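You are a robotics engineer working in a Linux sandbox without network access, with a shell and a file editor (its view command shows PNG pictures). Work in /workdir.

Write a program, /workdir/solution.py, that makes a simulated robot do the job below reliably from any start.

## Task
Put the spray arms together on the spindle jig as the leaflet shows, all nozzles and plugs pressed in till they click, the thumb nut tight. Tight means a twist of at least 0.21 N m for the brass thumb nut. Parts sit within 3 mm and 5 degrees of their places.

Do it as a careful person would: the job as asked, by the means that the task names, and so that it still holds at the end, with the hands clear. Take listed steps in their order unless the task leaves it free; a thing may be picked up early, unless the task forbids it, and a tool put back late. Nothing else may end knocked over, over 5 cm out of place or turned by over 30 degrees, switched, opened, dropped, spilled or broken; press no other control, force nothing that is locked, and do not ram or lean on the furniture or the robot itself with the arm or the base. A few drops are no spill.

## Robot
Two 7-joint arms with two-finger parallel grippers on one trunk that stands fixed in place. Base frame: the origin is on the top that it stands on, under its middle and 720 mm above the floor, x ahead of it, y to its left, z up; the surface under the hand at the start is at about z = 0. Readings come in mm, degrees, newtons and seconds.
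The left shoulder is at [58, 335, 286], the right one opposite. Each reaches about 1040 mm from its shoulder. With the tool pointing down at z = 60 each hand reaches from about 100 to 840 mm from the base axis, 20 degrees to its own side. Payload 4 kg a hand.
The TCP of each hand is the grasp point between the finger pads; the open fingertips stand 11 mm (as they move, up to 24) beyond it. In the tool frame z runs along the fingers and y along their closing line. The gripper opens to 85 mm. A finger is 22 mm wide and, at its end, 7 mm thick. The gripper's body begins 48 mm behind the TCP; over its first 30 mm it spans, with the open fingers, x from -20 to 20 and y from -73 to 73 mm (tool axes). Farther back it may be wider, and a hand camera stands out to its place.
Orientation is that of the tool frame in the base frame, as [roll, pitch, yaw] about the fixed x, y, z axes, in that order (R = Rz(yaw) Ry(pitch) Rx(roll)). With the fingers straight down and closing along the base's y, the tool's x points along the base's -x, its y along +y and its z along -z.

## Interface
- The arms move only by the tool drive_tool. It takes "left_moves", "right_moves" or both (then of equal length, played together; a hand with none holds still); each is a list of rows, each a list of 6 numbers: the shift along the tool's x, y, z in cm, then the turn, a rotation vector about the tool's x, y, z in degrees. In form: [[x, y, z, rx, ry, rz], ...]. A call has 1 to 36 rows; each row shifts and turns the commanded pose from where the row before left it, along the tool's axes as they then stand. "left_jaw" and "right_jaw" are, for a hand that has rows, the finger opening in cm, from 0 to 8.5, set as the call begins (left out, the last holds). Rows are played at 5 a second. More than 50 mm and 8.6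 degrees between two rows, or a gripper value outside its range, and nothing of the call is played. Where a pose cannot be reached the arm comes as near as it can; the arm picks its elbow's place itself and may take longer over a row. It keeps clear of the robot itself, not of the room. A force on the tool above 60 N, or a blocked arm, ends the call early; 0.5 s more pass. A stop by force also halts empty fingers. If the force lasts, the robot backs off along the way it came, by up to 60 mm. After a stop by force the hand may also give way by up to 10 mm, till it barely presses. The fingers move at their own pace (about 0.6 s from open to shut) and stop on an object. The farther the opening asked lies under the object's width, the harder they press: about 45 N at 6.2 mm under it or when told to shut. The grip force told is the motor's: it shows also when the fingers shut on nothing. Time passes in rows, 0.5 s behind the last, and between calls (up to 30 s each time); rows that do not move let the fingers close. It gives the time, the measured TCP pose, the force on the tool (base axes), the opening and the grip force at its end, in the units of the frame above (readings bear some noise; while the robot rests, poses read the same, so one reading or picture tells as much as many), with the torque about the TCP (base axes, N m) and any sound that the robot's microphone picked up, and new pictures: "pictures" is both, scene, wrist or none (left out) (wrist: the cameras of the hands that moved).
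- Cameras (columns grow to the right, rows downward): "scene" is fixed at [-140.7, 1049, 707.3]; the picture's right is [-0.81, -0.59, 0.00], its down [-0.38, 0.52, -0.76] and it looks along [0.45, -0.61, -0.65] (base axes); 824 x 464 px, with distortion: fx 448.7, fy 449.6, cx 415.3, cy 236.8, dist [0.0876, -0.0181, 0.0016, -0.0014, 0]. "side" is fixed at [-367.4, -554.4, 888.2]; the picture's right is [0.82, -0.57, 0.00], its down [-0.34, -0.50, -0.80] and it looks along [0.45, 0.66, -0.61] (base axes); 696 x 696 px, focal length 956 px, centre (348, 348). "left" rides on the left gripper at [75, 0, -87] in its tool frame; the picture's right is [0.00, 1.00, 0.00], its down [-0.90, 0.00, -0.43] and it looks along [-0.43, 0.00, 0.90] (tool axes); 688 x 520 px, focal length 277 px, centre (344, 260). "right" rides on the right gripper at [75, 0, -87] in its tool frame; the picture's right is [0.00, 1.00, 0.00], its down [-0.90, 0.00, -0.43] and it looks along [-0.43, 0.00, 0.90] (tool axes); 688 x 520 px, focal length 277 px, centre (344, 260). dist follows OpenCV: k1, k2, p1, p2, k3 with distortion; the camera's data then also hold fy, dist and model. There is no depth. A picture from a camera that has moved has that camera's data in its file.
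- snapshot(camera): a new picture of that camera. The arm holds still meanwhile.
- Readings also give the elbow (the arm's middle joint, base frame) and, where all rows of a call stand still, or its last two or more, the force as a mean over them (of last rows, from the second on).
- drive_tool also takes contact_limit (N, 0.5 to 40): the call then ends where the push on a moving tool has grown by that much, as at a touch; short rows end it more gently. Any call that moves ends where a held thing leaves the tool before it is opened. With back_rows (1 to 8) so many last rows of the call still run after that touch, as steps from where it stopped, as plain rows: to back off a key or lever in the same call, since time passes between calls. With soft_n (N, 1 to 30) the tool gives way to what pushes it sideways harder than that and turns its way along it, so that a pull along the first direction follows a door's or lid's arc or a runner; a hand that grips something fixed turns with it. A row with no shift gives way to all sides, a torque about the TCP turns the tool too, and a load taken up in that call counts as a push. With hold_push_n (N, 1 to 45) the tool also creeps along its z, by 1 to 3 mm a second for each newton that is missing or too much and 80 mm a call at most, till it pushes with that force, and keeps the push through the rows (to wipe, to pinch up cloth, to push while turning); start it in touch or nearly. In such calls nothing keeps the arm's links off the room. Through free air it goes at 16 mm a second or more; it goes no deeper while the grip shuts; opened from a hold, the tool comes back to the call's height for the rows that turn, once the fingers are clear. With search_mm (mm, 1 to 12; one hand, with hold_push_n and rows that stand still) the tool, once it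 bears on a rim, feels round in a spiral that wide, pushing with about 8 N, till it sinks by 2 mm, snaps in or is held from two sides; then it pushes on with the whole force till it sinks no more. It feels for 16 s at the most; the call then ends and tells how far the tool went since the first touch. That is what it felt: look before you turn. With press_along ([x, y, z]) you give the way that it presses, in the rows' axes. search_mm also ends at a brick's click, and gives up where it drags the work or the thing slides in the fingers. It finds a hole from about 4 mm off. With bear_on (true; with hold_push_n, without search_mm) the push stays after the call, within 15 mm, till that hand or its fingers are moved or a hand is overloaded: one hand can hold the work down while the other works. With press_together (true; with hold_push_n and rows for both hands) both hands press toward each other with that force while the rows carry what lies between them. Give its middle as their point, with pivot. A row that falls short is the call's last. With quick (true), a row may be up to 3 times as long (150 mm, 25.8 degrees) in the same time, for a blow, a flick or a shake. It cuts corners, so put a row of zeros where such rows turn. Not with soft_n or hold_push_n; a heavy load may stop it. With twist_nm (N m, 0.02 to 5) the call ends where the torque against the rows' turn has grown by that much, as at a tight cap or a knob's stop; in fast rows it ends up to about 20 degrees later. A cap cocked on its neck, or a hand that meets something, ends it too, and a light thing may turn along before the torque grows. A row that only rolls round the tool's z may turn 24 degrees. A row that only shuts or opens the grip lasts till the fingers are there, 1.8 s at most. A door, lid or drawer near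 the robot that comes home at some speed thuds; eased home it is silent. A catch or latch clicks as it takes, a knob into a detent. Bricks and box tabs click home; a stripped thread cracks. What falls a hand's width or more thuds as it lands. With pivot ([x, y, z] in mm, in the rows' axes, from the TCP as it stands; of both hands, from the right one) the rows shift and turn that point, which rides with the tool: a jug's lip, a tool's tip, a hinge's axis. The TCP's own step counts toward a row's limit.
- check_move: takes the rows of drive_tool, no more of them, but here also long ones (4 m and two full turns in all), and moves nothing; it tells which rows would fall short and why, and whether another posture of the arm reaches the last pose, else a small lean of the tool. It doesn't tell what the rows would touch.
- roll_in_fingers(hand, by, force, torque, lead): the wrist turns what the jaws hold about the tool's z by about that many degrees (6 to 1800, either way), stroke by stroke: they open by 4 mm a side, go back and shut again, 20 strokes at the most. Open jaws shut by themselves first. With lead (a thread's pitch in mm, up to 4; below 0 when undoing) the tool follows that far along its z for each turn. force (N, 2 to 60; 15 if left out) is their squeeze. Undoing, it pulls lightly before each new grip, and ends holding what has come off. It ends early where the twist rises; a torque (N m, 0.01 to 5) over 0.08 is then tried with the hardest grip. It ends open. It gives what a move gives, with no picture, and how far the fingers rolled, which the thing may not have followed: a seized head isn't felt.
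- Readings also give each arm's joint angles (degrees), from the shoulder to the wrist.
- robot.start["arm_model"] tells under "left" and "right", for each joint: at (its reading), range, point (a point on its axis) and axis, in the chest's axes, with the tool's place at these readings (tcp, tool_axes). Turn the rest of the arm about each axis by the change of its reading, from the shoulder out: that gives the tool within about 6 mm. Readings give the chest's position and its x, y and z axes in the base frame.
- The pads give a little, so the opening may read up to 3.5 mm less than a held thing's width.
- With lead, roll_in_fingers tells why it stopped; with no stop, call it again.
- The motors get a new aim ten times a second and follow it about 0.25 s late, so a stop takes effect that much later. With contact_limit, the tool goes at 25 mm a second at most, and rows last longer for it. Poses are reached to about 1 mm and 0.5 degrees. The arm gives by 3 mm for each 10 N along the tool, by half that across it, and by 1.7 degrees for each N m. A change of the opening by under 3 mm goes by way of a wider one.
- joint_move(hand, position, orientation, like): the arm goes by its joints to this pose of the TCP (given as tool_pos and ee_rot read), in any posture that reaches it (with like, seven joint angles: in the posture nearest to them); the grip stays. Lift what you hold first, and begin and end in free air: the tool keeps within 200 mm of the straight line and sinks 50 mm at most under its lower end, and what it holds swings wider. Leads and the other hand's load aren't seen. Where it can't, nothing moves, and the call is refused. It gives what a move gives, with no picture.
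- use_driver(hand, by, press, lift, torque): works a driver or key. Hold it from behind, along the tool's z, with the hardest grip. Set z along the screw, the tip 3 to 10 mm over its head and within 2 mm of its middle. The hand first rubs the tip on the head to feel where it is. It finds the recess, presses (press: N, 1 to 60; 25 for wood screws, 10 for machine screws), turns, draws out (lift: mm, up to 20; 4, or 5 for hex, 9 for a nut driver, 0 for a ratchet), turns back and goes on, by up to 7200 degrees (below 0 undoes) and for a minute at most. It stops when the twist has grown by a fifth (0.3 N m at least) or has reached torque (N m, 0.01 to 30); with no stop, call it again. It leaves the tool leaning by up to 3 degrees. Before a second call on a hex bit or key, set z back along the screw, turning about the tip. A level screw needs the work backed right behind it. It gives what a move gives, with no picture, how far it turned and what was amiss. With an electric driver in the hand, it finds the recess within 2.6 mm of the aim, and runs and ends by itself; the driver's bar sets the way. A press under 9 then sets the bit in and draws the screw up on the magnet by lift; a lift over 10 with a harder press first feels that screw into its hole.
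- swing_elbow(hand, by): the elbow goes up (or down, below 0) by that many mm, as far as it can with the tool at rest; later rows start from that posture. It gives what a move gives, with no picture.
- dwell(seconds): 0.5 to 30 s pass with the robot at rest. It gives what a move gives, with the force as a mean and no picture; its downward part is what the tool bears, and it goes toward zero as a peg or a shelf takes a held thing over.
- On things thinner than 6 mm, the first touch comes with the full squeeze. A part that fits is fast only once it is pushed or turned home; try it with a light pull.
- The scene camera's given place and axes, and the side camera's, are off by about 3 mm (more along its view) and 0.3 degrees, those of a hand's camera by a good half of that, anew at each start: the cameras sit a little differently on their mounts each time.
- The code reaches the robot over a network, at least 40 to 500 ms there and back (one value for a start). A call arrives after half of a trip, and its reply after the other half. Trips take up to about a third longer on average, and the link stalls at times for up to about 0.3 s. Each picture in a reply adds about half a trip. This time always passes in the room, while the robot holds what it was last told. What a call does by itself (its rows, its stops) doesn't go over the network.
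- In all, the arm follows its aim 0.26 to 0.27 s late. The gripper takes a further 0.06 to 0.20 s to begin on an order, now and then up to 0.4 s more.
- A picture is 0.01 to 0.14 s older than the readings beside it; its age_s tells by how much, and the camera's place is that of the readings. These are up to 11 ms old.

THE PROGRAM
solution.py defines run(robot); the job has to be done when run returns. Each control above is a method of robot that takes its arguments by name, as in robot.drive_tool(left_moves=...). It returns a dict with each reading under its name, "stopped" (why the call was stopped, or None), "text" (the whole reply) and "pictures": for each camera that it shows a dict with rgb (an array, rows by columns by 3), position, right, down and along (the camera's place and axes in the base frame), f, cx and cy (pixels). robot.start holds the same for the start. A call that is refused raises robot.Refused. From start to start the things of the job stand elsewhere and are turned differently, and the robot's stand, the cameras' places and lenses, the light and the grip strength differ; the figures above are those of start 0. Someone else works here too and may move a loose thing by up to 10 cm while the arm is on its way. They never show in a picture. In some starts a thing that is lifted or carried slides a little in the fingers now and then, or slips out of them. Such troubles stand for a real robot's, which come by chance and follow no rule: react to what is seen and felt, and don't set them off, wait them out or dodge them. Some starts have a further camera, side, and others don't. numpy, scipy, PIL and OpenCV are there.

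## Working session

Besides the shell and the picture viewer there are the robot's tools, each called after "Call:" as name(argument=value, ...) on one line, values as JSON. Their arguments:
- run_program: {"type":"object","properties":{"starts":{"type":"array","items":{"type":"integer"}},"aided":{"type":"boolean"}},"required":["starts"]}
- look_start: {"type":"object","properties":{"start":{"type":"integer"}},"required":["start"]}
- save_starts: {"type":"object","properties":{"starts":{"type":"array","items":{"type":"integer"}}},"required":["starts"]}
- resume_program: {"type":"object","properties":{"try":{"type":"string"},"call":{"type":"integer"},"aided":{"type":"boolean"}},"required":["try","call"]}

Start 0 reads:
t: 0.0
left_tool_pos: [427.6, 618.8, 328.7]
left_ee_rot: [-180.0, 0.0, 180.0]
left_ft_force: [0.6, 0.0, 0.1]
left_wrist_torque: [-0.01, 0.0, 0.0]
left_finger_gap: 85.1
left_grasp_force: 0.0
left_joint angles: [-26.1, 21.9, 18.8, 75.9, -6.9, 83.3, -135.6]
left_elbow: [203.0, 404.7, 676.4]
right_tool_pos: [375.5, 23.7, 280.7]
right_ee_rot: [-180.0, 0.0, -180.0]
right_ft_force: [-0.3, -0.2, -0.6]
right_wrist_torque: [-0.01, 0.02, 0.01]
right_finger_gap: 85.2
right_grasp_force: 0.0
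right_joint angles: [47.6, 23.9, -0.7, 81.0, 0.3, 75.1, 131.6]
right_elbow: [178.1, -208.4, 672.6]
chest position: [0.1, 0.1, 285.9]
chest axes: [[1.0, 0.0, 0.0], [0.0, 1.0, 0.0], [0.0, 0.0, 1.0]]
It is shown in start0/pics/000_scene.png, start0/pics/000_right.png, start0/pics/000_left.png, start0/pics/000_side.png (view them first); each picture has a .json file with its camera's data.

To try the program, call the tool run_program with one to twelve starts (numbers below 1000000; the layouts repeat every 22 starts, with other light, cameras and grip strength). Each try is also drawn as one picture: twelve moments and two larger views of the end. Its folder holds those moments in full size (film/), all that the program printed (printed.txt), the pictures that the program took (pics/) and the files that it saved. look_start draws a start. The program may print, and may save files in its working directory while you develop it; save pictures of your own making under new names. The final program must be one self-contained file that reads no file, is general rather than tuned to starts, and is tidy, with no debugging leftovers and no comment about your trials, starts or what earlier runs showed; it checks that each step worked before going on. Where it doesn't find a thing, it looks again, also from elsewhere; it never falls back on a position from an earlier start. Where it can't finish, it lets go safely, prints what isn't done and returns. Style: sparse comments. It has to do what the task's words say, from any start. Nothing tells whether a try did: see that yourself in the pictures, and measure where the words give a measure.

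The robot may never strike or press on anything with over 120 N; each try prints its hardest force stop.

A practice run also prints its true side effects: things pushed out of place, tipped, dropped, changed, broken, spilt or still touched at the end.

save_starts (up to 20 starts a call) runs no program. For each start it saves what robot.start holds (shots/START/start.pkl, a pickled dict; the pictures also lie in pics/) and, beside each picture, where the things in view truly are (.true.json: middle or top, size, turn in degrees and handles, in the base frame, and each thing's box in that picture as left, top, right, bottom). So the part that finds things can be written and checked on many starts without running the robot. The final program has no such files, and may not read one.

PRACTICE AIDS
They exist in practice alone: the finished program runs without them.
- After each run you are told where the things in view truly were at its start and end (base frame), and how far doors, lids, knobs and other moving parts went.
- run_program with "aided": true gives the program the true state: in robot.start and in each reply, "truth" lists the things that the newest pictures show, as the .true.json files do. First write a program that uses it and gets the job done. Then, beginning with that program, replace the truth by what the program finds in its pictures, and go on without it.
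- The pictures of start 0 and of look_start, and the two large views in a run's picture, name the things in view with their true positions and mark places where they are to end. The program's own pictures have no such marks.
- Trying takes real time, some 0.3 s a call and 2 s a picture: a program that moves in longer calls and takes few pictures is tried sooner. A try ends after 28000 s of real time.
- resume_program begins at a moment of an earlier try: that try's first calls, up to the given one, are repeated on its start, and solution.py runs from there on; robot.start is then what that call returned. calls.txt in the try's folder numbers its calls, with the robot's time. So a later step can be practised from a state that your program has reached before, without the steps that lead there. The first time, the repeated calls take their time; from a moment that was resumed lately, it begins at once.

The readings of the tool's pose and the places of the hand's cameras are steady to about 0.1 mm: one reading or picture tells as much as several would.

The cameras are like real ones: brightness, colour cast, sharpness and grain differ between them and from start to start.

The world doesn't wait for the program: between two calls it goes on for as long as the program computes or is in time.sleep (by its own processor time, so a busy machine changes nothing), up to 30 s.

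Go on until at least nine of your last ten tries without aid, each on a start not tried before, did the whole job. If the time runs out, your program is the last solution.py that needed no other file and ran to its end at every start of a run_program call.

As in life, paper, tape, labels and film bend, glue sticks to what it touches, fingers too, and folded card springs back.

```bash
cd /workdir; ls -laR . | head -50; cat start0/pics/*.json; nproc; free -g
```

```text
.:
total 16
drwxr-xr-x  4 agent agent 4096 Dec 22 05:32 .
drwxr-xr-x 22 root  root  4096 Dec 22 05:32 ..
drwxr-xr-x  2 agent agent 4096 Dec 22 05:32 pics
drwxr-xr-x  3 agent agent 4096 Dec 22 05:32 start0

./pics:
total 8
drwxr-xr-x 2 agent agent 4096 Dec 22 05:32 .
drwxr-xr-x 4 agent agent 4096 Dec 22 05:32 ..

./start0:
total 12
drwxr-xr-x 3 agent agent 4096 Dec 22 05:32 .
drwxr-xr-x 4 agent agent 4096 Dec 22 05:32 ..
drwxr-xr-x 2 agent agent 4096 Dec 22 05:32 pics

./start0/pics:
total 2044
drwxr-xr-x 2 agent agent   4096 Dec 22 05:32 .
drwxr-xr-x 3 agent agent   4096 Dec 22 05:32 ..
-rw-r--r-- 1 agent agent    192 Jan  1  1970 000_left.json
-rw-r--r-- 1 agent agent 447075 Jan  1  1970 000_left.png
-rw-r--r-- 1 agent agent    186 Jan  1  1970 000_right.json
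-rw-r--r-- 1 agent agent 421543 Jan  1  1970 000_right.png
-rw-r--r-- 1 agent agent    277 Jan  1  1970 000_scene.json
-rw-r--r-- 1 agent agent 520227 Jan  1  1970 000_scene.png
-rw-r--r-- 1 agent agent    196 Jan  1  1970 000_side.json
-rw-r--r-- 1 agent agent 668038 Jan  1  1970 000_side.png
{"position": [352.4, 618.7, 416.0], "right": [-0.0012, 1.0, 0.0009], "down": [0.9027, 0.0007, 0.4304], "along": [0.4304, 0.0014, -0.9027], "f": 277.2, "cx": 344.0, "cy": 260.0, "age_s": 0.021}{"position": [300.8, 23.3, 367.5], "right": [-0.0013, 1.0, 0.0007], "down": [0.9028, 0.0008, 0.43], "along": [0.43, 0.0012, -0.9028], "f": 277.2, "cx": 344.0, "cy": 260.0, "age_s": 0.02}{"position": [-140.7, 1049.0, 707.3], "right": [-0.8076, -0.5897, 0.0], "down": [-0.3827, 0.5241, -0.7608], "along": [0.4487, -0.6145, -0.6489], "f": 448.7, "cx": 415.3, "cy": 236.8, "fy": 449.6, "dist": [0.0876, -0.0181, 0.0016, -0.0014, 0], "model": "radial", "age_s": 0.037}{"position": [-367.4, -554.4, 888.2], "right": [0.8248, -0.5654, 0.0], "down": [-0.3422, -0.4992, -0.796], "along": [0.4501, 0.6566, -0.6052], "f": 956.1, "cx": 348.0, "cy": 348.0, "age_s": 0.043}2
               total        used        free      shared  buff/cache   available
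Mem:               3           0           3           0           0           3
Swap:              0           0           0
```

View /workdir/start0/pics/000_scene.png

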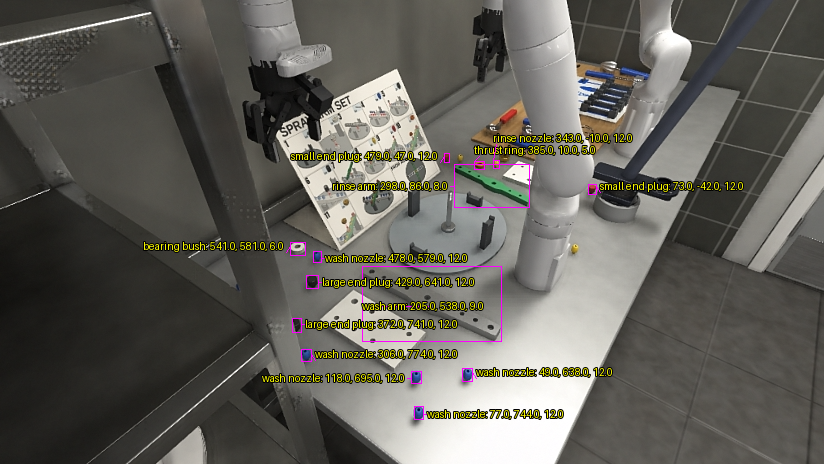

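View /workdir/start0/pics/000_right.png

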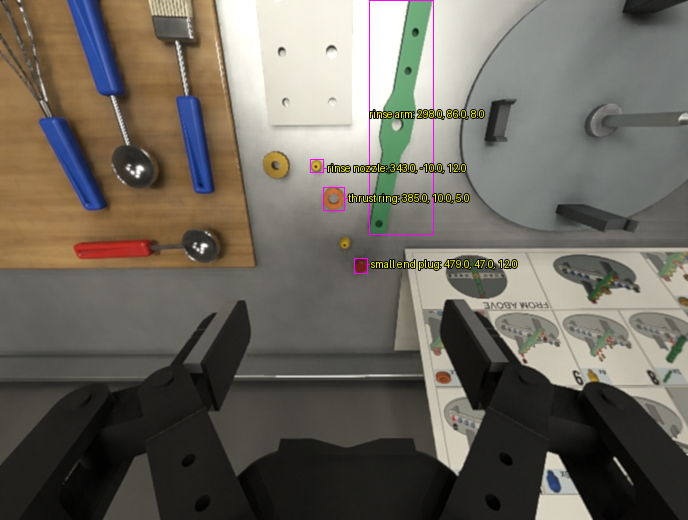

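View /workdir/start0/pics/000_left.png

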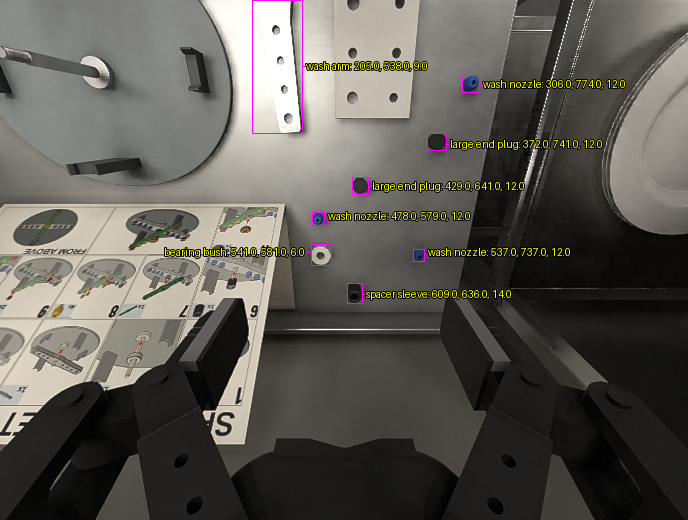

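View /workdir/start0/pics/000_side.png

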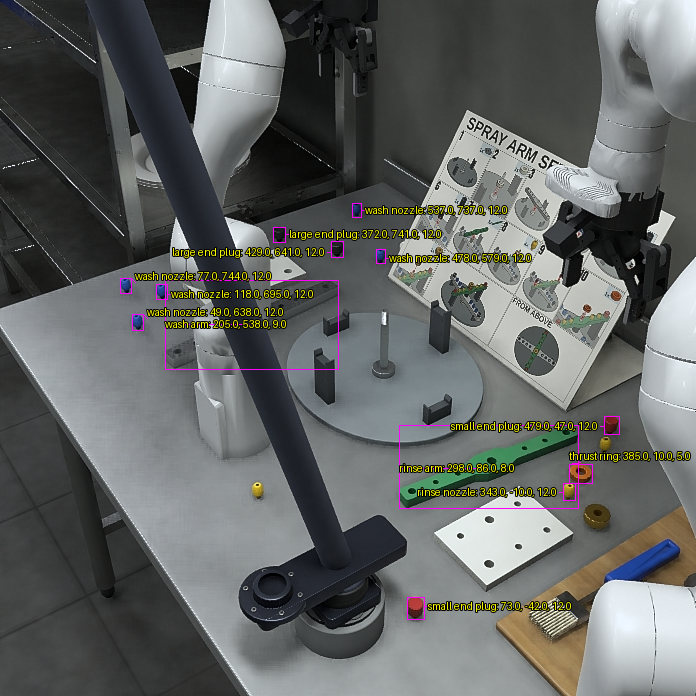

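Call:
save_starts(starts=[0,1,2,3,4,5,6,7,8,9,10,11,12,13,14,15,16,17,18,19])

```text
shots/0: start.pkl, pics/000_scene.true.json, pics/000_right.true.json, pics/000_left.true.json, pics/000_side.true.json
shots/1: start.pkl, pics/000_scene.true.json, pics/000_right.true.json, pics/000_left.true.json, pics/000_side.true.json
shots/2: start.pkl, pics/000_scene.true.json, pics/000_right.true.json, pics/000_left.true.json, pics/000_side.true.json
shots/3: start.pkl, pics/000_scene.true.json, pics/000_right.true.json, pics/000_left.true.json, pics/000_side.true.json
shots/4: start.pkl, pics/000_scene.true.json, pics/000_right.true.json, pics/000_left.true.json, pics/000_side.true.json
shots/5: start.pkl, pics/000_scene.true.json, pics/000_right.true.json, pics/000_left.true.json, pics/000_side.true.json
shots/6: start.pkl, pics/000_scene.true.json, pics/000_right.true.json, pics/000_left.true.json, pics/000_side.true.json
shots/7: start.pkl, pics/000_scene.true.json, pics/000_right.true.json, pics/000_left.true.json, pics/000_side.true.json
shots/8: start.pkl, pics/000_scene.true.json, pics/000_right.true.json, pics/000_left.true.json, pics/000_side.true.json
shots/9: start.pkl, pics/000_scene.true.json, pics/000_right.true.json, pics/000_left.true.json, pics/000_side.true.json
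shots/10: start.pkl, pics/000_scene.true.json, pics/000_right.true.json, pics/000_left.true.json, pics/000_side.true.json
shots/11: start.pkl, pics/000_scene.true.json, pics/000_right.true.json, pics/000_left.true.json, pics/000_side.true.json
shots/12: start.pkl, pics/000_scene.true.json, pics/000_right.true.json, pics/000_left.true.json, pics/000_side.true.json
shots/13: start.pkl, pics/000_scene.true.json, pics/000_right.true.json, pics/000_left.true.json, pics/000_side.true.json
shots/14: start.pkl, pics/000_scene.true.json, pics/000_right.true.json, pics/000_left.true.json, pics/000_side.true.json
shots/15: start.pkl, pics/000_scene.true.json, pics/000_right.true.json, pics/000_left.true.json, pics/000_side.true.json
shots/16: start.pkl, pics/000_scene.true.json, pics/000_right.true.json, pics/000_left.true.json, pics/000_side.true.json
shots/17: start.pkl, pics/000_scene.true.json, pics/000_right.true.json, pics/000_left.true.json, pics/000_side.true.json
shots/18: start.pkl, pics/000_scene.true.json, pics/000_right.true.json, pics/000_left.true.json, pics/000_side.true.json
shots/19: start.pkl, pics/000_scene.true.json, pics/000_right.true.json, pics/000_left.true.json, pics/000_side.true.json
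```

```bash
cd /workdir; ls -R shots/0; python3 -c "import sys; print(sys.version)"; pip list 2>/dev/null | head -50
```

```text
shots/0:
pics
start.pkl

shots/0/pics:
000_left.json
000_left.png
000_left.true.json
000_right.json
000_right.png
000_right.true.json
000_scene.json
000_scene.png
000_scene.true.json
000_side.json
000_side.png
000_side.true.json
3.13.15 (main, Aug  5 2026, 12:25:43) [GCC 15.3.0]
```

```bash
cd /workdir; cat shots/0/pics/*.true.json; echo; python3 -c "
import pickle
d=pickle.load(open('shots/0/start.pkl','rb'))
for k,v in d.items():
    if k=='pictures':
        for c,p in v.items(): print(c,{a:(b if a!='rgb' else b.shape) for a,b in p.items()})
    else: print(k,':',v)
"; python3 -c "import cv2,numpy,scipy,PIL;print(cv2.__version__,numpy.__version__,scipy.__version__,PIL.__version__)"; python3 -c "import matplotlib" ; which gcc g++
```

```text
{"time_s": 0.0, "things": [{"name": "wash arm", "centre": [205.0, 538.0, 9.0], "size": [312.0, 44.0, 18.0], "yaw": 4.0, "tilt": 0, "foot_top_z": [0.0, 18.0], "box": [252, 0, 302, 133]}, {"name": "rinse arm", "centre": [298.0, 86.0, 8.0], "size": [268.0, 36.0, 15.0], "yaw": -8.0, "tilt": 0, "foot_top_z": [0.0, 15.0]}, {"name": "bearing bush", "centre": [541.0, 581.0, 6.0], "size": [32.0, 32.0, 12.0], "yaw": -140.0, "tilt": 0, "foot_top_z": [0.0, 12.0], "box": [311, 244, 331, 265]}, {"name": "spacer sleeve", "centre": [609.0, 636.0, 14.0], "size": [24.0, 24.0, 28.0], "yaw": -97.0, "tilt": 0, "foot_top_z": [0.0, 28.0], "box": [347, 283, 362, 303]}, {"name": "thrust ring", "centre": [385.0, 10.0, 5.0], "size": [28.0, 28.0, 9.0], "yaw": 40.0, "tilt": 0, "foot_top_z": [0.0, 9.0]}, {"name": "wash nozzle", "centre": [49.0, 638.0, 12.0], "size": [16.0, 16.0, 24.0], "yaw": -171.0, "tilt": 0, "foot_top_z": [0.0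, 24.0]}, {"name": "wash nozzle", "centre": [478.0, 579.0, 12.0], "size": [16.0, 16.0, 24.0], "yaw": 77.0, "tilt": 0, "foot_top_z": [0.0, 24.0], "box": [312, 212, 324, 225]}, {"name": "wash nozzle", "centre": [537.0, 737.0, 12.0], "size": [16.0, 16.0, 24.0], "yaw": 3.0, "tilt": 0, "foot_top_z": [0.0, 24.0], "box": [413, 249, 424, 261]}, {"name": "large end plug", "centre": [429.0, 641.0, 12.0], "size": [21.0, 21.0, 24.0], "yaw": -106.0, "tilt": 0, "foot_top_z": [0.0, 24.0], "box": [352, 177, 368, 194]}, {"name": "wash nozzle", "centre": [118.0, 695.0, 12.0], "size": [16.0, 16.0, 24.0], "yaw": -39.0, "tilt": 0, "foot_top_z": [0.0, 24.0]}, {"name": "wash nozzle", "centre": [77.0, 744.0, 12.0], "size": [16.0, 16.0, 24.0], "yaw": 91.0, "tilt": 0, "foot_top_z": [0.0, 24.0]}, {"name": "wash nozzle", "centre": [306.0, 774.0, 12.0], "size": [16.0, 16.0, 24.0], "yaw": 154.0, "tilt": 0, "foot_top_z": [0.0, 24.0], "box": [462, 75, 479, 92]}, {"name": "large end plug", "centre": [372.0, 741.0, 12.0], "size": [21.0, 21.0, 24.0], "yaw": 174.0, "tilt": 0, "foot_top_z": [0.0, 24.0], "box": [427, 133, 446, 150]}, {"name": "rinse nozzle", "centre": [343.0, -10.0, 12.0], "size": [14.0, 14.0, 23.0], "yaw": 90.0, "tilt": 0, "foot_top_z": [0.0, 23.0]}, {"name": "small end plug", "centre": [73.0, -42.0, 12.0], "size": [18.0, 18.0, 23.0], "yaw": 66.0, "tilt": 0, "foot_top_z": [0.0, 23.0]}, {"name": "small end plug", "centre": [479.0, 47.0, 12.0], "size": [18.0, 18.0, 23.0], "yaw": -89.0, "tilt": 0, "foot_top_z": [0.0, 23.0]}]}{"time_s": 0.0, "things": [{"name": "wash arm", "centre": [205.0, 538.0, 9.0], "size": [312.0, 44.0, 18.0], "yaw": 4.0, "tilt": 0, "foot_top_z": [0.0, 18.0]}, {"name": "rinse arm", "centre": [298.0, 86.0, 8.0], "size": [268.0, 36.0, 15.0], "yaw": -8.0, "tilt": 0, "foot_top_z":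 [0.0, 15.0], "box": [369, 0, 433, 234]}, {"name": "bearing bush", "centre": [541.0, 581.0, 6.0], "size": [32.0, 32.0, 12.0], "yaw": -140.0, "tilt": 0, "foot_top_z": [0.0, 12.0]}, {"name": "spacer sleeve", "centre": [609.0, 636.0, 14.0], "size": [24.0, 24.0, 28.0], "yaw": -97.0, "tilt": 0, "foot_top_z": [0.0, 28.0]}, {"name": "thrust ring", "centre": [385.0, 10.0, 5.0], "size": [28.0, 28.0, 9.0], "yaw": 40.0, "tilt": 0, "foot_top_z": [0.0, 9.0], "box": [323, 187, 344, 210]}, {"name": "wash nozzle", "centre": [49.0, 638.0, 12.0], "size": [16.0, 16.0, 24.0], "yaw": -171.0, "tilt": 0, "foot_top_z": [0.0, 24.0]}, {"name": "wash nozzle", "centre": [478.0, 579.0, 12.0], "size": [16.0, 16.0, 24.0], "yaw": 77.0, "tilt": 0, "foot_top_z": [0.0, 24.0]}, {"name": "wash nozzle", "centre": [537.0, 737.0, 12.0], "size": [16.0, 16.0, 24.0], "yaw": 3.0, "tilt": 0, "foot_top_z": [0.0, 24.0]}, {"name": "large end plug", "centre": [429.0, 641.0, 12.0], "size": [21.0, 21.0, 24.0], "yaw": -106.0, "tilt": 0, "foot_top_z": [0.0, 24.0]}, {"name": "wash nozzle", "centre": [118.0, 695.0, 12.0], "size": [16.0, 16.0, 24.0], "yaw": -39.0, "tilt": 0, "foot_top_z": [0.0, 24.0]}, {"name": "wash nozzle", "centre": [77.0, 744.0, 12.0], "size": [16.0, 16.0, 24.0], "yaw": 91.0, "tilt": 0, "foot_top_z": [0.0, 24.0]}, {"name": "wash nozzle", "centre": [306.0, 774.0, 12.0], "size": [16.0, 16.0, 24.0], "yaw": 154.0, "tilt": 0, "foot_top_z": [0.0, 24.0]}, {"name": "large end plug", "centre": [372.0, 741.0, 12.0], "size": [21.0, 21.0, 24.0], "yaw": 174.0, "tilt": 0, "foot_top_z": [0.0, 24.0]}, {"name": "rinse nozzle", "centre": [343.0, -10.0, 12.0], "size": [14.0, 14.0, 23.0], "yaw": 90.0, "tilt": 0, "foot_top_z": [0.0, 23.0], "box": [310, 159, 323, 172]}, {"name": "small end plug", "centre": [73.0, -42.0, 12.0],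 "size": [18.0, 18.0, 23.0], "yaw": 66.0, "tilt": 0, "foot_top_z": [0.0, 23.0]}, {"name": "small end plug", "centre": [479.0, 47.0, 12.0], "size": [18.0, 18.0, 23.0], "yaw": -89.0, "tilt": 0, "foot_top_z": [0.0, 23.0], "box": [354, 258, 367, 273]}]}{"time_s": 0.0, "things": [{"name": "wash arm", "centre": [205.0, 538.0, 9.0], "size": [312.0, 44.0, 18.0], "yaw": 4.0, "tilt": 0, "foot_top_z": [0.0, 18.0], "box": [362, 266, 501, 341]}, {"name": "rinse arm", "centre": [298.0, 86.0, 8.0], "size": [268.0, 36.0, 15.0], "yaw": -8.0, "tilt": 0, "foot_top_z": [0.0, 15.0], "box": [454, 164, 529, 207]}, {"name": "bearing bush", "centre": [541.0, 581.0, 6.0], "size": [32.0, 32.0, 12.0], "yaw": -140.0, "tilt": 0, "foot_top_z": [0.0, 12.0], "box": [290, 242, 305, 255]}, {"name": "spacer sleeve", "centre": [609.0, 636.0, 14.0], "size": [24.0, 24.0, 28.0], "yaw": -97.0, "tilt": 0, "foot_top_z": [0.0, 28.0]}, {"name": "thrust ring", "centre": [385.0, 10.0, 5.0], "size": [28.0, 28.0, 9.0], "yaw": 40.0, "tilt": 0, "foot_top_z": [0.0, 9.0], "box": [474, 161, 484, 169]}, {"name": "wash nozzle", "centre": [49.0, 638.0, 12.0], "size": [16.0, 16.0, 24.0], "yaw": -171.0, "tilt": 0, "foot_top_z": [0.0, 24.0], "box": [462, 368, 472, 381]}, {"name": "wash nozzle", "centre": [478.0, 579.0, 12.0], "size": [16.0, 16.0, 24.0], "yaw": 77.0, "tilt": 0, "foot_top_z": [0.0, 24.0], "box": [313, 251, 321, 262]}, {"name": "wash nozzle", "centre": [537.0, 737.0, 12.0], "size": [16.0, 16.0, 24.0], "yaw": 3.0, "tilt": 0, "foot_top_z": [0.0, 24.0]}, {"name": "large end plug", "centre": [429.0, 641.0, 12.0], "size": [21.0, 21.0, 24.0], "yaw": -106.0, "tilt": 0, "foot_top_z": [0.0, 24.0], "box": [306, 275, 318, 288]}, {"name": "wash nozzle", "centre": [118.0, 695.0, 12.0], "size": [16.0, 16.0, 24.0], "yaw": -39.0, "tilt":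 0, "foot_top_z": [0.0, 24.0], "box": [411, 371, 421, 383]}, {"name": "wash nozzle", "centre": [77.0, 744.0, 12.0], "size": [16.0, 16.0, 24.0], "yaw": 91.0, "tilt": 0, "foot_top_z": [0.0, 24.0], "box": [414, 406, 423, 419]}, {"name": "wash nozzle", "centre": [306.0, 774.0, 12.0], "size": [16.0, 16.0, 24.0], "yaw": 154.0, "tilt": 0, "foot_top_z": [0.0, 24.0], "box": [301, 349, 311, 361]}, {"name": "large end plug", "centre": [372.0, 741.0, 12.0], "size": [21.0, 21.0, 24.0], "yaw": 174.0, "tilt": 0, "foot_top_z": [0.0, 24.0], "box": [292, 318, 301, 332]}, {"name": "rinse nozzle", "centre": [343.0, -10.0, 12.0], "size": [14.0, 14.0, 23.0], "yaw": 90.0, "tilt": 0, "foot_top_z": [0.0, 23.0], "box": [493, 160, 499, 168]}, {"name": "small end plug", "centre": [73.0, -42.0, 12.0], "size": [18.0, 18.0, 23.0], "yaw": 66.0, "tilt": 0, "foot_top_z": [0.0, 23.0], "box": [588, 184, 596, 194]}, {"name": "small end plug", "centre": [479.0, 47.0, 12.0], "size": [18.0, 18.0, 23.0], "yaw": -89.0, "tilt": 0, "foot_top_z": [0.0, 23.0], "box": [444, 153, 449, 162]}]}{"time_s": 0.0, "things": [{"name": "wash arm", "centre": [205.0, 538.0, 9.0], "size": [312.0, 44.0, 18.0], "yaw": 4.0, "tilt": 0, "foot_top_z": [0.0, 18.0], "box": [165, 280, 338, 369]}, {"name": "rinse arm", "centre": [298.0, 86.0, 8.0], "size": [268.0, 36.0, 15.0], "yaw": -8.0, "tilt": 0, "foot_top_z": [0.0, 15.0], "box": [399, 425, 578, 508]}, {"name": "bearing bush", "centre": [541.0, 581.0, 6.0], "size": [32.0, 32.0, 12.0], "yaw": -140.0, "tilt": 0, "foot_top_z": [0.0, 12.0]}, {"name": "spacer sleeve", "centre": [609.0, 636.0, 14.0], "size": [24.0, 24.0, 28.0], "yaw": -97.0, "tilt": 0, "foot_top_z": [0.0, 28.0]}, {"name": "thrust ring", "centre": [385.0, 10.0, 5.0], "size": [28.0, 28.0, 9.0], "yaw": 40.0, "tilt": 0, "foot_top_z":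 [0.0, 9.0], "box": [569, 464, 592, 483]}, {"name": "wash nozzle", "centre": [49.0, 638.0, 12.0], "size": [16.0, 16.0, 24.0], "yaw": -171.0, "tilt": 0, "foot_top_z": [0.0, 24.0], "box": [132, 314, 143, 330]}, {"name": "wash nozzle", "centre": [478.0, 579.0, 12.0], "size": [16.0, 16.0, 24.0], "yaw": 77.0, "tilt": 0, "foot_top_z": [0.0, 24.0], "box": [376, 249, 385, 263]}, {"name": "wash nozzle", "centre": [537.0, 737.0, 12.0], "size": [16.0, 16.0, 24.0], "yaw": 3.0, "tilt": 0, "foot_top_z": [0.0, 24.0], "box": [352, 203, 361, 217]}, {"name": "large end plug", "centre": [429.0, 641.0, 12.0], "size": [21.0, 21.0, 24.0], "yaw": -106.0, "tilt": 0, "foot_top_z": [0.0, 24.0], "box": [331, 241, 343, 257]}, {"name": "wash nozzle", "centre": [118.0, 695.0, 12.0], "size": [16.0, 16.0, 24.0], "yaw": -39.0, "tilt": 0, "foot_top_z": [0.0, 24.0], "box": [156, 284, 167, 299]}, {"name": "wash nozzle", "centre": [77.0, 744.0, 12.0], "size": [16.0, 16.0, 24.0], "yaw": 91.0, "tilt": 0, "foot_top_z": [0.0, 24.0], "box": [120, 278, 131, 293]}, {"name": "wash nozzle", "centre": [306.0, 774.0, 12.0], "size": [16.0, 16.0, 24.0], "yaw": 154.0, "tilt": 0, "foot_top_z": [0.0, 24.0]}, {"name": "large end plug", "centre": [372.0, 741.0, 12.0], "size": [21.0, 21.0, 24.0], "yaw": 174.0, "tilt": 0, "foot_top_z": [0.0, 24.0], "box": [273, 227, 285, 242]}, {"name": "rinse nozzle", "centre": [343.0, -10.0, 12.0], "size": [14.0, 14.0, 23.0], "yaw": 90.0, "tilt": 0, "foot_top_z": [0.0, 23.0], "box": [563, 483, 575, 500]}, {"name": "small end plug", "centre": [73.0, -42.0, 12.0], "size": [18.0, 18.0, 23.0], "yaw": 66.0, "tilt": 0, "foot_top_z": [0.0, 23.0], "box": [407, 597, 424, 619]}, {"name": "small end plug", "centre": [479.0, 47.0, 12.0], "size": [18.0, 18.0, 23.0], "yaw": -89.0, "tilt": 0, "foot_top_z":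 [0.0, 23.0], "box": [604, 416, 619, 434]}]}
stopped : None
text : t: 0.0
left_tool_pos: [427.6, 618.8, 328.7]
left_ee_rot: [-180.0, 0.0, 180.0]
left_ft_force: [0.6, 0.0, 0.1]
left_wrist_torque: [-0.01, 0.0, 0.0]
left_finger_gap: 85.1
left_grasp_force: 0.0
left_joint angles: [-26.1, 21.9, 18.8, 75.9, -6.9, 83.3, -135.6]
left_elbow: [203.0, 404.7, 676.4]
right_tool_pos: [375.5, 23.7, 280.7]
right_ee_rot: [-180.0, 0.0, -180.0]
right_ft_force: [-0.3, -0.2, -0.6]
right_wrist_torque: [-0.01, 0.02, 0.01]
right_finger_gap: 85.2
right_grasp_force: 0.0
right_joint angles: [47.6, 23.9, -0.7, 81.0, 0.3, 75.1, 131.6]
right_elbow: [178.1, -208.4, 672.6]
chest position: [0.1, 0.1, 285.9]
chest axes: [[1.0, 0.0, 0.0], [0.0, 1.0, 0.0], [0.0, 0.0, 1.0]]
t : 0.0
left_tool_pos : [427.6, 618.8, 328.7]
left_ee_rot : [-180.0, 0.0, 180.0]
left_ft_force : [0.6, 0.0, 0.1]
left_wrist_torque : [-0.01, 0.0, 0.0]
left_finger_gap : 85.1
left_grasp_force : 0.0
left_joint angles : [-26.1, 21.9, 18.8, 75.9, -6.9, 83.3, -135.6]
left_elbow : [203.0, 404.7, 676.4]
right_tool_pos : [375.5, 23.7, 280.7]
right_ee_rot : [-180.0, 0.0, -180.0]
right_ft_force : [-0.3, -0.2, -0.6]
right_wrist_torque : [-0.01, 0.02, 0.01]
right_finger_gap : 85.2
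right_grasp_force : 0.0
right_joint angles : [47.6, 23.9, -0.7, 81.0, 0.3, 75.1, 131.6]
right_elbow : [178.1, -208.4, 672.6]
chest position : [0.1, 0.1, 285.9]
chest axes : [[1.0, 0.0, 0.0], [0.0, 1.0, 0.0], [0.0, 0.0, 1.0]]
scene {'position': array([-140.7, 1049. ,  707.3]), 'right': array([-0.8076, -0.5897,  0.    ]), 'down': array([-0.3827,  0.5241, -0.7608]), 'along': array([ 0.4487, -0.6145, -0.6489]), 'f': 448.7, 'cx': 415.3, 'cy': 236.8, 'fy': 449.6, 'dist': array([ 0.0876, -0.0181,  0.0016, -0.0014,  0.    ]), 'model': 'radial', 'age_s': 0.037, 'rgb': (464, 824, 3)}
right {'position': array([300.8,  23.3, 367.5]), 'right': array([-1.3e-03,  1.0e+00,  7.0e-04]), 'down': array([9.028e-01, 8.000e-04, 4.300e-01]), 'along': array([ 0.43  ,  0.0012, -0.9028]), 'f': 277.2, 'cx': 344.0, 'cy': 260.0, 'age_s': 0.02, 'rgb': (520, 688, 3)}
left {'position': array([352.4, 618.7, 416. ]), 'right': array([-1.2e-03,  1.0e+00,  9.0e-04]), 'down': array([9.027e-01, 7.000e-04, 4.304e-01]), 'along': array([ 0.4304,  0.0014, -0.9027]), 'f': 277.2, 'cx': 344.0, 'cy': 260.0, 'age_s': 0.021, 'rgb': (520, 688, 3)}
side {'position': array([-367.4, -554.4,  888.2]), 'right': array([ 0.8248, -0.5654,  0.    ]), 'down': array([-0.3422, -0.4992, -0.796 ]), 'along': array([ 0.4501,  0.6566, -0.6052]), 'f': 956.1, 'cx': 348.0, 'cy': 348.0, 'age_s': 0.043, 'rgb': (696, 696, 3)}
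arm_model : {'left': {'at': [-26.06, 21.87, 18.8, 75.91, -6.92, 83.32, -135.58], 'range': [[-175.0, 175.0], [-126.0, 126.0], [-175.0, 175.0], [2.0, 145.0], [-175.0, 175.0], [-117.0, 117.0], [-175.0, 175.0]], 'point': [[60.0, 330.0, -128.3], [57.6, 334.8, 0.0], [125.2, 375.0, 195.3], [200.0, 404.8, 389.7], [352.2, 545.1, 364.8], [427.5, 618.6, 352.5], [427.6, 618.6, 185.1]], 'axis': [[0.0, 0.0, -1.0], [-0.4394, 0.8983, 0.0], [0.3346, 0.1637, 0.928], [-0.6846, 0.7189, 0.1201], [0.7095, 0.6951, -0.116], [-0.6998, 0.7144, 0.0004], [0.0, 0.0005, -1.0]], 'slides': [False, False, False, False, False, False, False], 'tcp': [427.6, 618.7, 43.0], 'tool_axes': [[-1.0, 0.0001, 0.0], [0.0001, 1.0, 0.0005], [0.0, 0.0005, -1.0]]}, 'right': {'at': [47.61, 23.85, -0.75, 80.99, 0.31, 75.14, 131.63], 'range': [[-175.0, 175.0], [-126.0, 126.0], [-175.0, 175.0], [2.0, 145.0], [-175.0, 175.0], [-117.0, 117.0], [-175.0, 175.0]], 'point': [[60.0, -330.0, -128.3], [64.0, -333.6, 0.0], [126.0, -275.1, 192.4], [178.6, -208.0, 384.9], [307.7, -53.2, 331.5], [375.6, 23.5, 304.4], [375.5, 23.6, 136.9]], 'axis': [[0.0, 0.0, 1.0], [-0.7386, 0.6741, 0.0], [-0.2726, -0.2987, -0.9146], [-0.7466, 0.6653, 0.0053], [-0.6421, -0.7225, 0.2562], [-0.7475, 0.6643, 0.0001], [0.0, -0.0002, 1.0]], 'slides': [False, False, False, False, False, False, False], 'tcp': [375.5, 23.7, -5.1], 'tool_axes': [[-1.0, 0.0, 0.0], [0.0, 1.0, 0.0002], [0.0, 0.0002, -1.0]]}}
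4.12.0 2.3.5 1.16.1 12.3.0Traceback (most recent call last):
  File "<string>", line 1, in <module>
    import matplotlib
ModuleNotFoundError: No module named 'matplotlib'
which: no gcc in (/usr/local/sbin:/usr/local/bin:/usr/sbin:/usr/bin:/sbin:/bin)
which: no g++ in (/usr/local/sbin:/usr/local/bin:/usr/sbin:/usr/bin:/sbin:/bin)
```

Call:
save_starts(starts=[20,21])

```text
shots/20: start.pkl, pics/000_scene.true.json, pics/000_right.true.json, pics/000_left.true.json, pics/000_side.true.json
shots/21: start.pkl, pics/000_scene.true.json, pics/000_right.true.json, pics/000_left.true.json, pics/000_side.true.json
```

```bash
cd /workdir; mkdir -p tmp; cat > tmp/mont.py <<'E'
import pickle,cv2,numpy as np,sys,json
def load(i): return pickle.load(open(f'/workdir/shots/{i}/start.pkl','rb'))
for i in range(22):
    d=load(i)
    print(i,list(d['pictures']),d['left_tool_pos'],d['left_ee_rot'],d['right_tool_pos'],d['right_ee_rot'],d['chest position'],d['chest axes'][0], d['pictures']['left']['f'],d['pictures']['left']['rgb'].shape, np.round(d['pictures']['scene']['position']), d['pictures']['scene']['rgb'].shape, d['pictures']['left'].get('dist'))
for k in range(0,22,6):
    ims=[cv2.resize(load(i)['pictures']['scene']['rgb'][:,:,::-1],(824,464)) for i in range(k,min(k+6,22))]
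    while len(ims)<6: ims.append(ims[0]*0)
    cv2.imwrite(f'tmp/m{k}.png',np.vstack([np.hstack(ims[j:j+2]) for j in (0,2,4)]))
E
python3 tmp/mont.py; python3 - <<'E'
import json,glob
for i in range(22):
    t=json.load(open(f'/workdir/shots/{i}/pics/000_scene.true.json'))['things']
    print(i,'; '.join(f"{x['name']} {int(x['centre'][0])},{int(x['centre'][1])}"+(f" y{int(x['yaw'])} {x['size']}" if 'arm' in x['name'] else '') for x in t))
E
```

```text
0 ['scene', 'right', 'left', 'side'] [427.6, 618.8, 328.7] [-180.0, 0.0, 180.0] [375.5, 23.7, 280.7] [-180.0, 0.0, -180.0] [0.1, 0.1, 285.9] [1.0, 0.0, 0.0] 277.2 (520, 688, 3) [-141. 1049.  707.] (464, 824, 3) None
1 ['scene', 'right', 'left', 'side'] [401.2, 482.0, 399.6] [-180.0, 0.0, -180.0] [376.2, 9.4, 280.7] [180.0, 0.0, 180.0] [-0.0, -0.1, 285.8] [1.0, 0.0, 0.0] 277.2 (520, 688, 3) [-166.  382. 1145.] (464, 824, 3) None
2 ['scene', 'right', 'left', 'side'] [413.0, 622.8, 326.5] [-180.0, 0.0, 180.0] [376.1, 8.8, 346.9] [180.0, 0.0, -180.0] [0.0, -0.0, 285.9] [1.0, 0.0, 0.0] 277.2 (520, 688, 3) [ 211.   75. 1182.] (464, 824, 3) None
3 ['scene', 'right', 'left', 'side'] [386.4, 567.0, 352.5] [-180.0, 0.0, 180.0] [373.1, 48.0, 280.6] [-180.0, 0.0, -180.0] [0.0, 0.1, 285.8] [1.0, 0.0, 0.0] 277.2 (520, 688, 3) [-140. 1020.  932.] (464, 824, 3) None
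4 ['scene', 'right', 'left', 'side'] [455.5, 508.9, 351.8] [-179.8, 0.1, -180.0] [374.0, 39.3, 280.6] [-180.0, 0.0, 180.0] [0.0, -0.1, 285.8] [1.0, 0.0, 0.0] 277.2 (520, 688, 3) [-355. 1064.  443.] (464, 824, 3) None
5 ['scene', 'right', 'left', 'side'] [62.2, 676.6, 343.1] [180.0, 0.0, 180.0] [373.8, 41.6, 335.8] [179.9, 0.0, -180.0] [-0.1, -0.1, 285.6] [1.0, 0.0, 0.0] 277.2 (520, 688, 3) [-516. 1409.  534.] (464, 824, 3) None
6 ['scene', 'right', 'left', 'side'] [393.7, 502.6, 405.5] [-179.9, 0.0, -180.0] [376.1, 10.5, 280.7] [180.0, 0.0, 180.0] [-0.1, -0.0, 285.6] [1.0, 0.0, 0.0] 277.2 (520, 688, 3) [-294.  876.  771.] (464, 824, 3) None
7 ['scene', 'right', 'left', 'side'] [398.3, 505.4, 362.1] [-180.0, 0.0, -180.0] [375.6, 18.9, 280.6] [-180.0, 0.0, 180.0] [-0.2, 0.0, 285.8] [1.0, 0.0, 0.0] 277.2 (520, 688, 3) [-106.  940.  845.] (464, 824, 3) None
8 ['scene', 'right', 'left', 'side'] [67.9, 680.0, 336.6] [180.0, 0.0, 180.0] [375.5, 20.5, 339.6] [-180.0, 0.0, 180.0] [0.1, -0.1, 286.0] [1.0, 0.0, 0.0] 277.2 (520, 688, 3) [-369.  978.  803.] (464, 824, 3) None
9 ['scene', 'right', 'left', 'side'] [340.6, 526.4, 410.6] [-180.0, 0.0, 180.0] [376.1, 10.7, 280.7] [-180.0, 0.0, -180.0] [-0.0, 0.0, 285.8] [1.0, 0.0, 0.0] 277.2 (520, 688, 3) [ 502.  365. 1168.] (464, 824, 3) None
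10 ['scene', 'right', 'left', 'side'] [359.9, 497.5, 373.7] [180.0, 0.0, 180.0] [376.1, 7.9, 347.1] [180.0, 0.0, -180.0] [0.0, 0.1, 285.7] [1.0, 0.0, 0.0] 277.2 (520, 688, 3) [-240. -337.  719.] (464, 824, 3) None
11 ['scene', 'right', 'left', 'side'] [171.9, 661.5, 355.1] [-180.0, 0.0, -180.0] [453.6, 75.6, 338.5] [180.0, 0.0, 180.0] [-0.0, -0.0, 285.9] [1.0, 0.0, 0.0] 277.2 (520, 688, 3) [ 592. -419.  620.] (464, 824, 3) None
12 ['scene', 'right', 'left', 'side'] [390.8, 504.9, 408.0] [179.8, 0.0, -180.0] [371.4, 59.7, 280.7] [-180.0, 0.0, 180.0] [-0.1, 0.0, 285.9] [1.0, 0.0, 0.0] 277.2 (520, 688, 3) [ -41.  365. 1081.] (464, 824, 3) None
13 ['scene', 'right', 'left', 'side'] [393.1, 442.5, 315.8] [180.0, 0.0, -180.0] [376.4, 0.1, 392.1] [180.0, 0.0, 180.0] [0.1, -0.1, 286.1] [1.0, 0.0, 0.0] 277.2 (520, 688, 3) [-374. 1011.  546.] (464, 824, 3) None
14 ['scene', 'right', 'left', 'side'] [400.7, 528.8, 352.2] [-180.0, 0.0, 180.0] [371.8, 57.2, 327.3] [-180.0, 0.0, -180.0] [0.1, 0.1, 285.8] [1.0, 0.0, 0.0] 277.2 (520, 688, 3) [-418. 1086.  520.] (464, 824, 3) None
15 ['scene', 'right', 'left', 'side'] [398.7, 484.1, 314.6] [-180.0, 0.1, -180.0] [369.8, 69.1, 382.3] [180.0, 0.0, 180.0] [0.0, -0.1, 285.7] [1.0, 0.0, 0.0] 277.2 (520, 688, 3) [-179. 1025. 1290.] (464, 824, 3) None
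16 ['scene', 'right', 'left', 'side'] [383.3, 453.6, 407.9] [180.0, 0.0, 180.0] [370.6, 64.1, 365.8] [-180.0, 0.0, 180.0] [-0.1, 0.0, 285.8] [1.0, 0.0, 0.0] 277.2 (520, 688, 3) [ -72.  299. 1141.] (464, 824, 3) None
17 ['scene', 'right', 'left', 'side'] [62.2, 677.3, 349.2] [-180.0, 0.0, -180.0] [368.8, 73.8, 361.2] [-180.0, 0.0, 180.0] [0.0, -0.0, 285.8] [1.0, 0.0, 0.0] 277.2 (520, 688, 3) [-371. 1174.  506.] (464, 824, 3) None
18 ['scene', 'right', 'left', 'side'] [363.5, 458.9, 344.9] [-180.0, 0.0, -180.0] [369.4, 71.0, 341.1] [180.0, 0.0, -180.0] [-0.2, -0.0, 285.7] [1.0, 0.0, 0.0] 277.2 (520, 688, 3) [-148.  951.  814.] (464, 824, 3) None
19 ['scene', 'right', 'left', 'side'] [362.8, 511.3, 386.0] [-180.0, 0.0, -180.0] [452.6, 81.7, 313.4] [180.0, 0.0, 180.0] [0.1, -0.0, 285.6] [1.0, 0.0, 0.0] 277.2 (520, 688, 3) [-196. 1010.  904.] (464, 824, 3) None
20 ['scene', 'right', 'left', 'side'] [389.4, 597.1, 358.1] [180.0, 0.0, 180.0] [374.4, 34.7, 336.3] [180.0, 0.0, -180.0] [-0.1, 0.1, 285.6] [1.0, 0.0, 0.0] 277.2 (520, 688, 3) [-430. 1237.  518.] (464, 824, 3) None
21 ['scene', 'right', 'left', 'side'] [166.9, 662.2, 316.3] [180.0, 0.0, -180.0] [375.8, 21.4, 306.9] [180.0, 0.0, 180.0] [-0.0, 0.0, 286.0] [1.0, 0.0, 0.0] 277.2 (520, 688, 3) [-293.  954.  705.] (464, 824, 3) None
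0 wash arm 205,538 y4 [312.0, 44.0, 18.0]; rinse arm 298,86 y-8 [268.0, 36.0, 15.0]; bearing bush 541,581; spacer sleeve 609,636; thrust ring 385,10; wash nozzle 49,638; wash nozzle 478,579; wash nozzle 537,737; large end plug 429,641; wash nozzle 118,695; wash nozzle 77,744; wash nozzle 306,774; large end plug 372,741; rinse nozzle 343,-10; small end plug 73,-42; small end plug 479,47
1 wash arm 334,494 y-5 [312.0, 44.0, 18.0]; rinse arm 321,45 y11 [268.0, 36.0, 15.0]; bearing bush 471,629; spacer sleeve 453,570; thrust ring 171,-35; wash nozzle 263,699; wash nozzle 179,721; wash nozzle 496,563; large end plug 144,263; wash nozzle 399,709; wash nozzle 178,413; wash nozzle 185,612; large end plug 326,686; rinse nozzle 580,-111; small end plug 136,182; small end plug 94,-26
2 wash arm 336,594 y-2 [312.0, 44.0, 18.0]; rinse arm 354,153 y-2 [268.0, 36.0, 15.0]; bearing bush 449,806; spacer sleeve 519,676; thrust ring 640,29; wash nozzle 427,657; wash nozzle 146,381; wash nozzle 607,711; large end plug 438,716; wash nozzle 155,437; wash nozzle 158,475; wash nozzle 152,608; large end plug 119,768; rinse nozzle 142,279; small end plug 88,98; small end plug 589,80
3 wash arm 262,580 y5 [312.0, 44.0, 18.0]; rinse arm 356,162 y1 [268.0, 36.0, 15.0]; bearing bush 144,680; spacer sleeve 505,621; thrust ring 83,91; wash nozzle 470,677; wash nozzle 555,688; wash nozzle 515,723; large end plug 258,805; wash nozzle 96,684; wash nozzle 430,649; wash nozzle 321,815; large end plug 372,837; rinse nozzle 162,195; small end plug 160,362; small end plug 501,8
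4 wash arm 364,497 y2 [312.0, 44.0, 18.0]; rinse arm 342,56 y-2 [268.0, 36.0, 15.0]; bearing bush 435,574; spacer sleeve 308,687; thrust ring 134,14; wash nozzle 46,589; wash nozzle 519,552; wash nozzle 81,445; large end plug 125,710; wash nozzle 174,377; wash nozzle 429,693; wash nozzle 505,601; large end plug 576,537; rinse nozzle 184,75; small end plug 79,-54; small end plug 398,4
5 wash arm 345,512 y1 [312.0, 44.0, 18.0]; rinse arm 353,73 y-2 [268.0, 36.0, 15.0]; bearing bush 574,627; spacer sleeve 510,713; thrust ring 108,-78; wash nozzle 285,717; wash nozzle 143,459; wash nozzle 55,459; large end plug 121,628; wash nozzle 332,704; wash nozzle 112,579; wash nozzle 126,674; large end plug 495,589; rinse nozzle 560,-93; small end plug 275,11; small end plug 404,-42
6 wash arm 350,492 y-2 [312.0, 44.0, 18.0]; rinse arm 350,52 y2 [268.0, 36.0, 15.0]; bearing bush 225,716; spacer sleeve 73,564; thrust ring 385,-16; wash nozzle 292,731; wash nozzle 122,399; wash nozzle 474,587; large end plug 181,359; wash nozzle 420,694; wash nozzle 496,629; wash nozzle 567,518; large end plug 284,685; rinse nozzle 109,136; small end plug 513,19; small end plug 55,156
7 wash arm 207,506 y177 [312.0, 44.0, 18.0]; rinse arm 331,56 y1 [268.0, 36.0, 15.0]; bearing bush 609,632; spacer sleeve 470,580; thrust ring 443,-19; wash nozzle 212,717; wash nozzle 165,587; wash nozzle 106,383; large end plug 534,572; wash nozzle 170,270; wash nozzle 499,642; wash nozzle 341,705; large end plug 663,510; rinse nozzle 137,163; small end plug 53,-129; small end plug 135,43
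8 wash arm 295,532 y2 [312.0, 44.0, 18.0]; rinse arm 289,96 y6 [268.0, 36.0, 15.0]; bearing bush 408,634; spacer sleeve 242,749; thrust ring 54,115; wash nozzle 127,618; wash nozzle 452,733; wash nozzle 506,601; large end plug 36,616; wash nozzle 329,753; wash nozzle 129,715; wash nozzle 372,765; large end plug 193,748; rinse nozzle 444,-9; small end plug 395,-29; small end plug 7,225
9 wash arm 251,470 y1 [312.0, 44.0, 18.0]; rinse arm 272,52 y2 [268.0, 36.0, 15.0]; bearing bush 570,672; spacer sleeve 493,559; thrust ring 530,-7; wash nozzle 373,630; wash nozzle 26,543; wash nozzle 396,700; large end plug 265,727; wash nozzle 121,677; wash nozzle 370,557; wash nozzle 29,642; large end plug 435,546; rinse nozzle 472,25; small end plug 377,-29; small end plug 450,-48
10 wash arm 350,592 y1 [312.0, 44.0, 18.0]; rinse arm 350,152 y2 [268.0, 36.0, 15.0]; bearing bush 616,728; spacer sleeve 77,676; thrust ring 615,68; wash nozzle 465,681; wash nozzle 152,487; wash nozzle 178,821; large end plug 51,600; wash nozzle 546,649; wash nozzle 532,824; wash nozzle 104,566; large end plug 377,784; rinse nozzle 263,107; small end plug 126,76; small end plug 171,138
11 wash arm 311,589 y2 [312.0, 44.0, 18.0]; rinse arm 350,141 y0 [268.0, 36.0, 15.0]; bearing bush 331,807; spacer sleeve 536,787; thrust ring 172,136; wash nozzle 141,805; wash nozzle 576,694; wash nozzle 174,526; large end plug 52,609; wash nozzle 506,676; wash nozzle 83,772; wash nozzle 477,839; large end plug 425,720; rinse nozzle 545,126; small end plug 493,18; small end plug 166,256
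12 wash arm 339,608 y-4 [312.0, 44.0, 18.0]; rinse arm 319,169 y3 [268.0, 36.0, 15.0]; bearing bush 593,630; spacer sleeve 540,640; thrust ring 582,30; wash nozzle 231,808; wash nozzle 345,807; wash nozzle 67,677; large end plug 414,823; wash nozzle 126,679; wash nozzle 622,728; wash nozzle 123,453; large end plug 426,764; rinse nozzle 420,113; small end plug 491,75; small end plug 168,66
13 wash arm 341,500 y-7 [312.0, 44.0, 18.0]; rinse arm 351,66 y-1 [268.0, 36.0, 15.0]; bearing bush 552,670; spacer sleeve 383,724; thrust ring 412,-61; wash nozzle 255,694; wash nozzle 137,247; wash nozzle 137,345; large end plug 141,722; wash nozzle 150,670; wash nozzle 249,744; wash nozzle 536,524; large end plug 439,659; rinse nozzle 165,149; small end plug 126,68; small end plug 175,210
14 wash arm 329,596 y-1 [312.0, 44.0, 18.0]; rinse arm 327,141 y-7 [268.0, 36.0, 15.0]; bearing bush 157,791; spacer sleeve 473,816; thrust ring 395,-28; wash nozzle 158,372; wash nozzle 579,708; wash nozzle 631,699; large end plug 468,697; wash nozzle 142,471; wash nozzle 180,543; wash nozzle 177,690; large end plug 75,707; rinse nozzle 182,304; small end plug 177,210; small end plug 577,50
15 wash arm 328,476 y-1 [312.0, 44.0, 18.0]; rinse arm 332,37 y-1 [268.0, 36.0, 15.0]; bearing bush 494,581; spacer sleeve 361,702; thrust ring 391,-41; wash nozzle 175,609; wash nozzle 297,713; wash nozzle 406,717; large end plug 438,559; wash nozzle 118,461; wash nozzle 132,631; wash nozzle 409,675; large end plug 65,570; rinse nozzle 148,113; small end plug 543,-56; small end plug 90,56
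16 wash arm 350,592 y-2 [312.0, 44.0, 18.0]; rinse arm 353,155 y5 [268.0, 36.0, 15.0]; bearing bush 448,732; spacer sleeve 438,661; thrust ring 477,81; wash nozzle 482,680; wash nozzle 499,812; wash nozzle 402,826; large end plug 117,748; wash nozzle 567,697; wash nozzle 351,835; wash nozzle 87,510; large end plug 153,624; rinse nozzle 171,303; small end plug 160,13; small end plug 139,355
17 wash arm 350,592 y-2 [312.0, 44.0, 18.0]; rinse arm 348,140 y-4 [268.0, 36.0, 15.0]; bearing bush 455,725; spacer sleeve 150,562; thrust ring 450,21; wash nozzle 350,825; wash nozzle 87,576; wash nozzle 475,788; large end plug 83,755; wash nozzle 583,672; wash nozzle 301,786; wash nozzle 234,802; large end plug 176,456; rinse nozzle 134,154; small end plug 173,314; small end plug 92,35
18 wash arm 225,547 y3 [312.0, 44.0, 18.0]; rinse arm 288,117 y-3 [268.0, 36.0, 15.0]; bearing bush 482,737; spacer sleeve 532,573; thrust ring 521,26; wash nozzle 582,563; wash nozzle 83,722; wash nozzle 391,622; large end plug 427,687; wash nozzle 392,757; wash nozzle 106,647; wash nozzle 157,774; large end plug 309,755; rinse nozzle 472,-40; small end plug 236,61; small end plug 108,93
19 wash arm 258,561 y-1 [312.0, 44.0, 18.0]; rinse arm 350,102 y2 [268.0, 36.0, 15.0]; bearing bush 654,710; spacer sleeve 472,764; thrust ring 75,74; wash nozzle 181,717; wash nozzle 428,765; wash nozzle 155,644; large end plug 541,651; wash nozzle 481,683; wash nozzle 230,766; wash nozzle 608,571; large end plug 486,581; rinse nozzle 108,250; small end plug 468,-23; small end plug 76,180
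20 wash arm 299,627 y0 [312.0, 44.0, 18.0]; rinse arm 294,219 y2 [268.0, 36.0, 15.0]; bearing bush 205,852; spacer sleeve 396,755; thrust ring 491,107; wash nozzle 470,879; wash nozzle 159,835; wash nozzle 510,703; large end plug 462,769; wash nozzle 47,739; wash nozzle 103,560; wash nozzle 425,833; large end plug 36,623; rinse nozzle 22,81; small end plug 495,43; small end plug 58,104
21 wash arm 288,542 y-1 [312.0, 44.0, 18.0]; rinse arm 275,85 y-2 [268.0, 36.0, 15.0]; bearing bush 384,644; spacer sleeve 467,771; thrust ring 492,63; wash nozzle -18,427; wash nozzle 98,581; wash nozzle 279,761; large end plug 389,749; wash nozzle 247,706; wash nozzle 101,510; wash nozzle 603,698; large end plug 531,646; rinse nozzle 131,228; small end plug 78,247; small end plug -26,138
```

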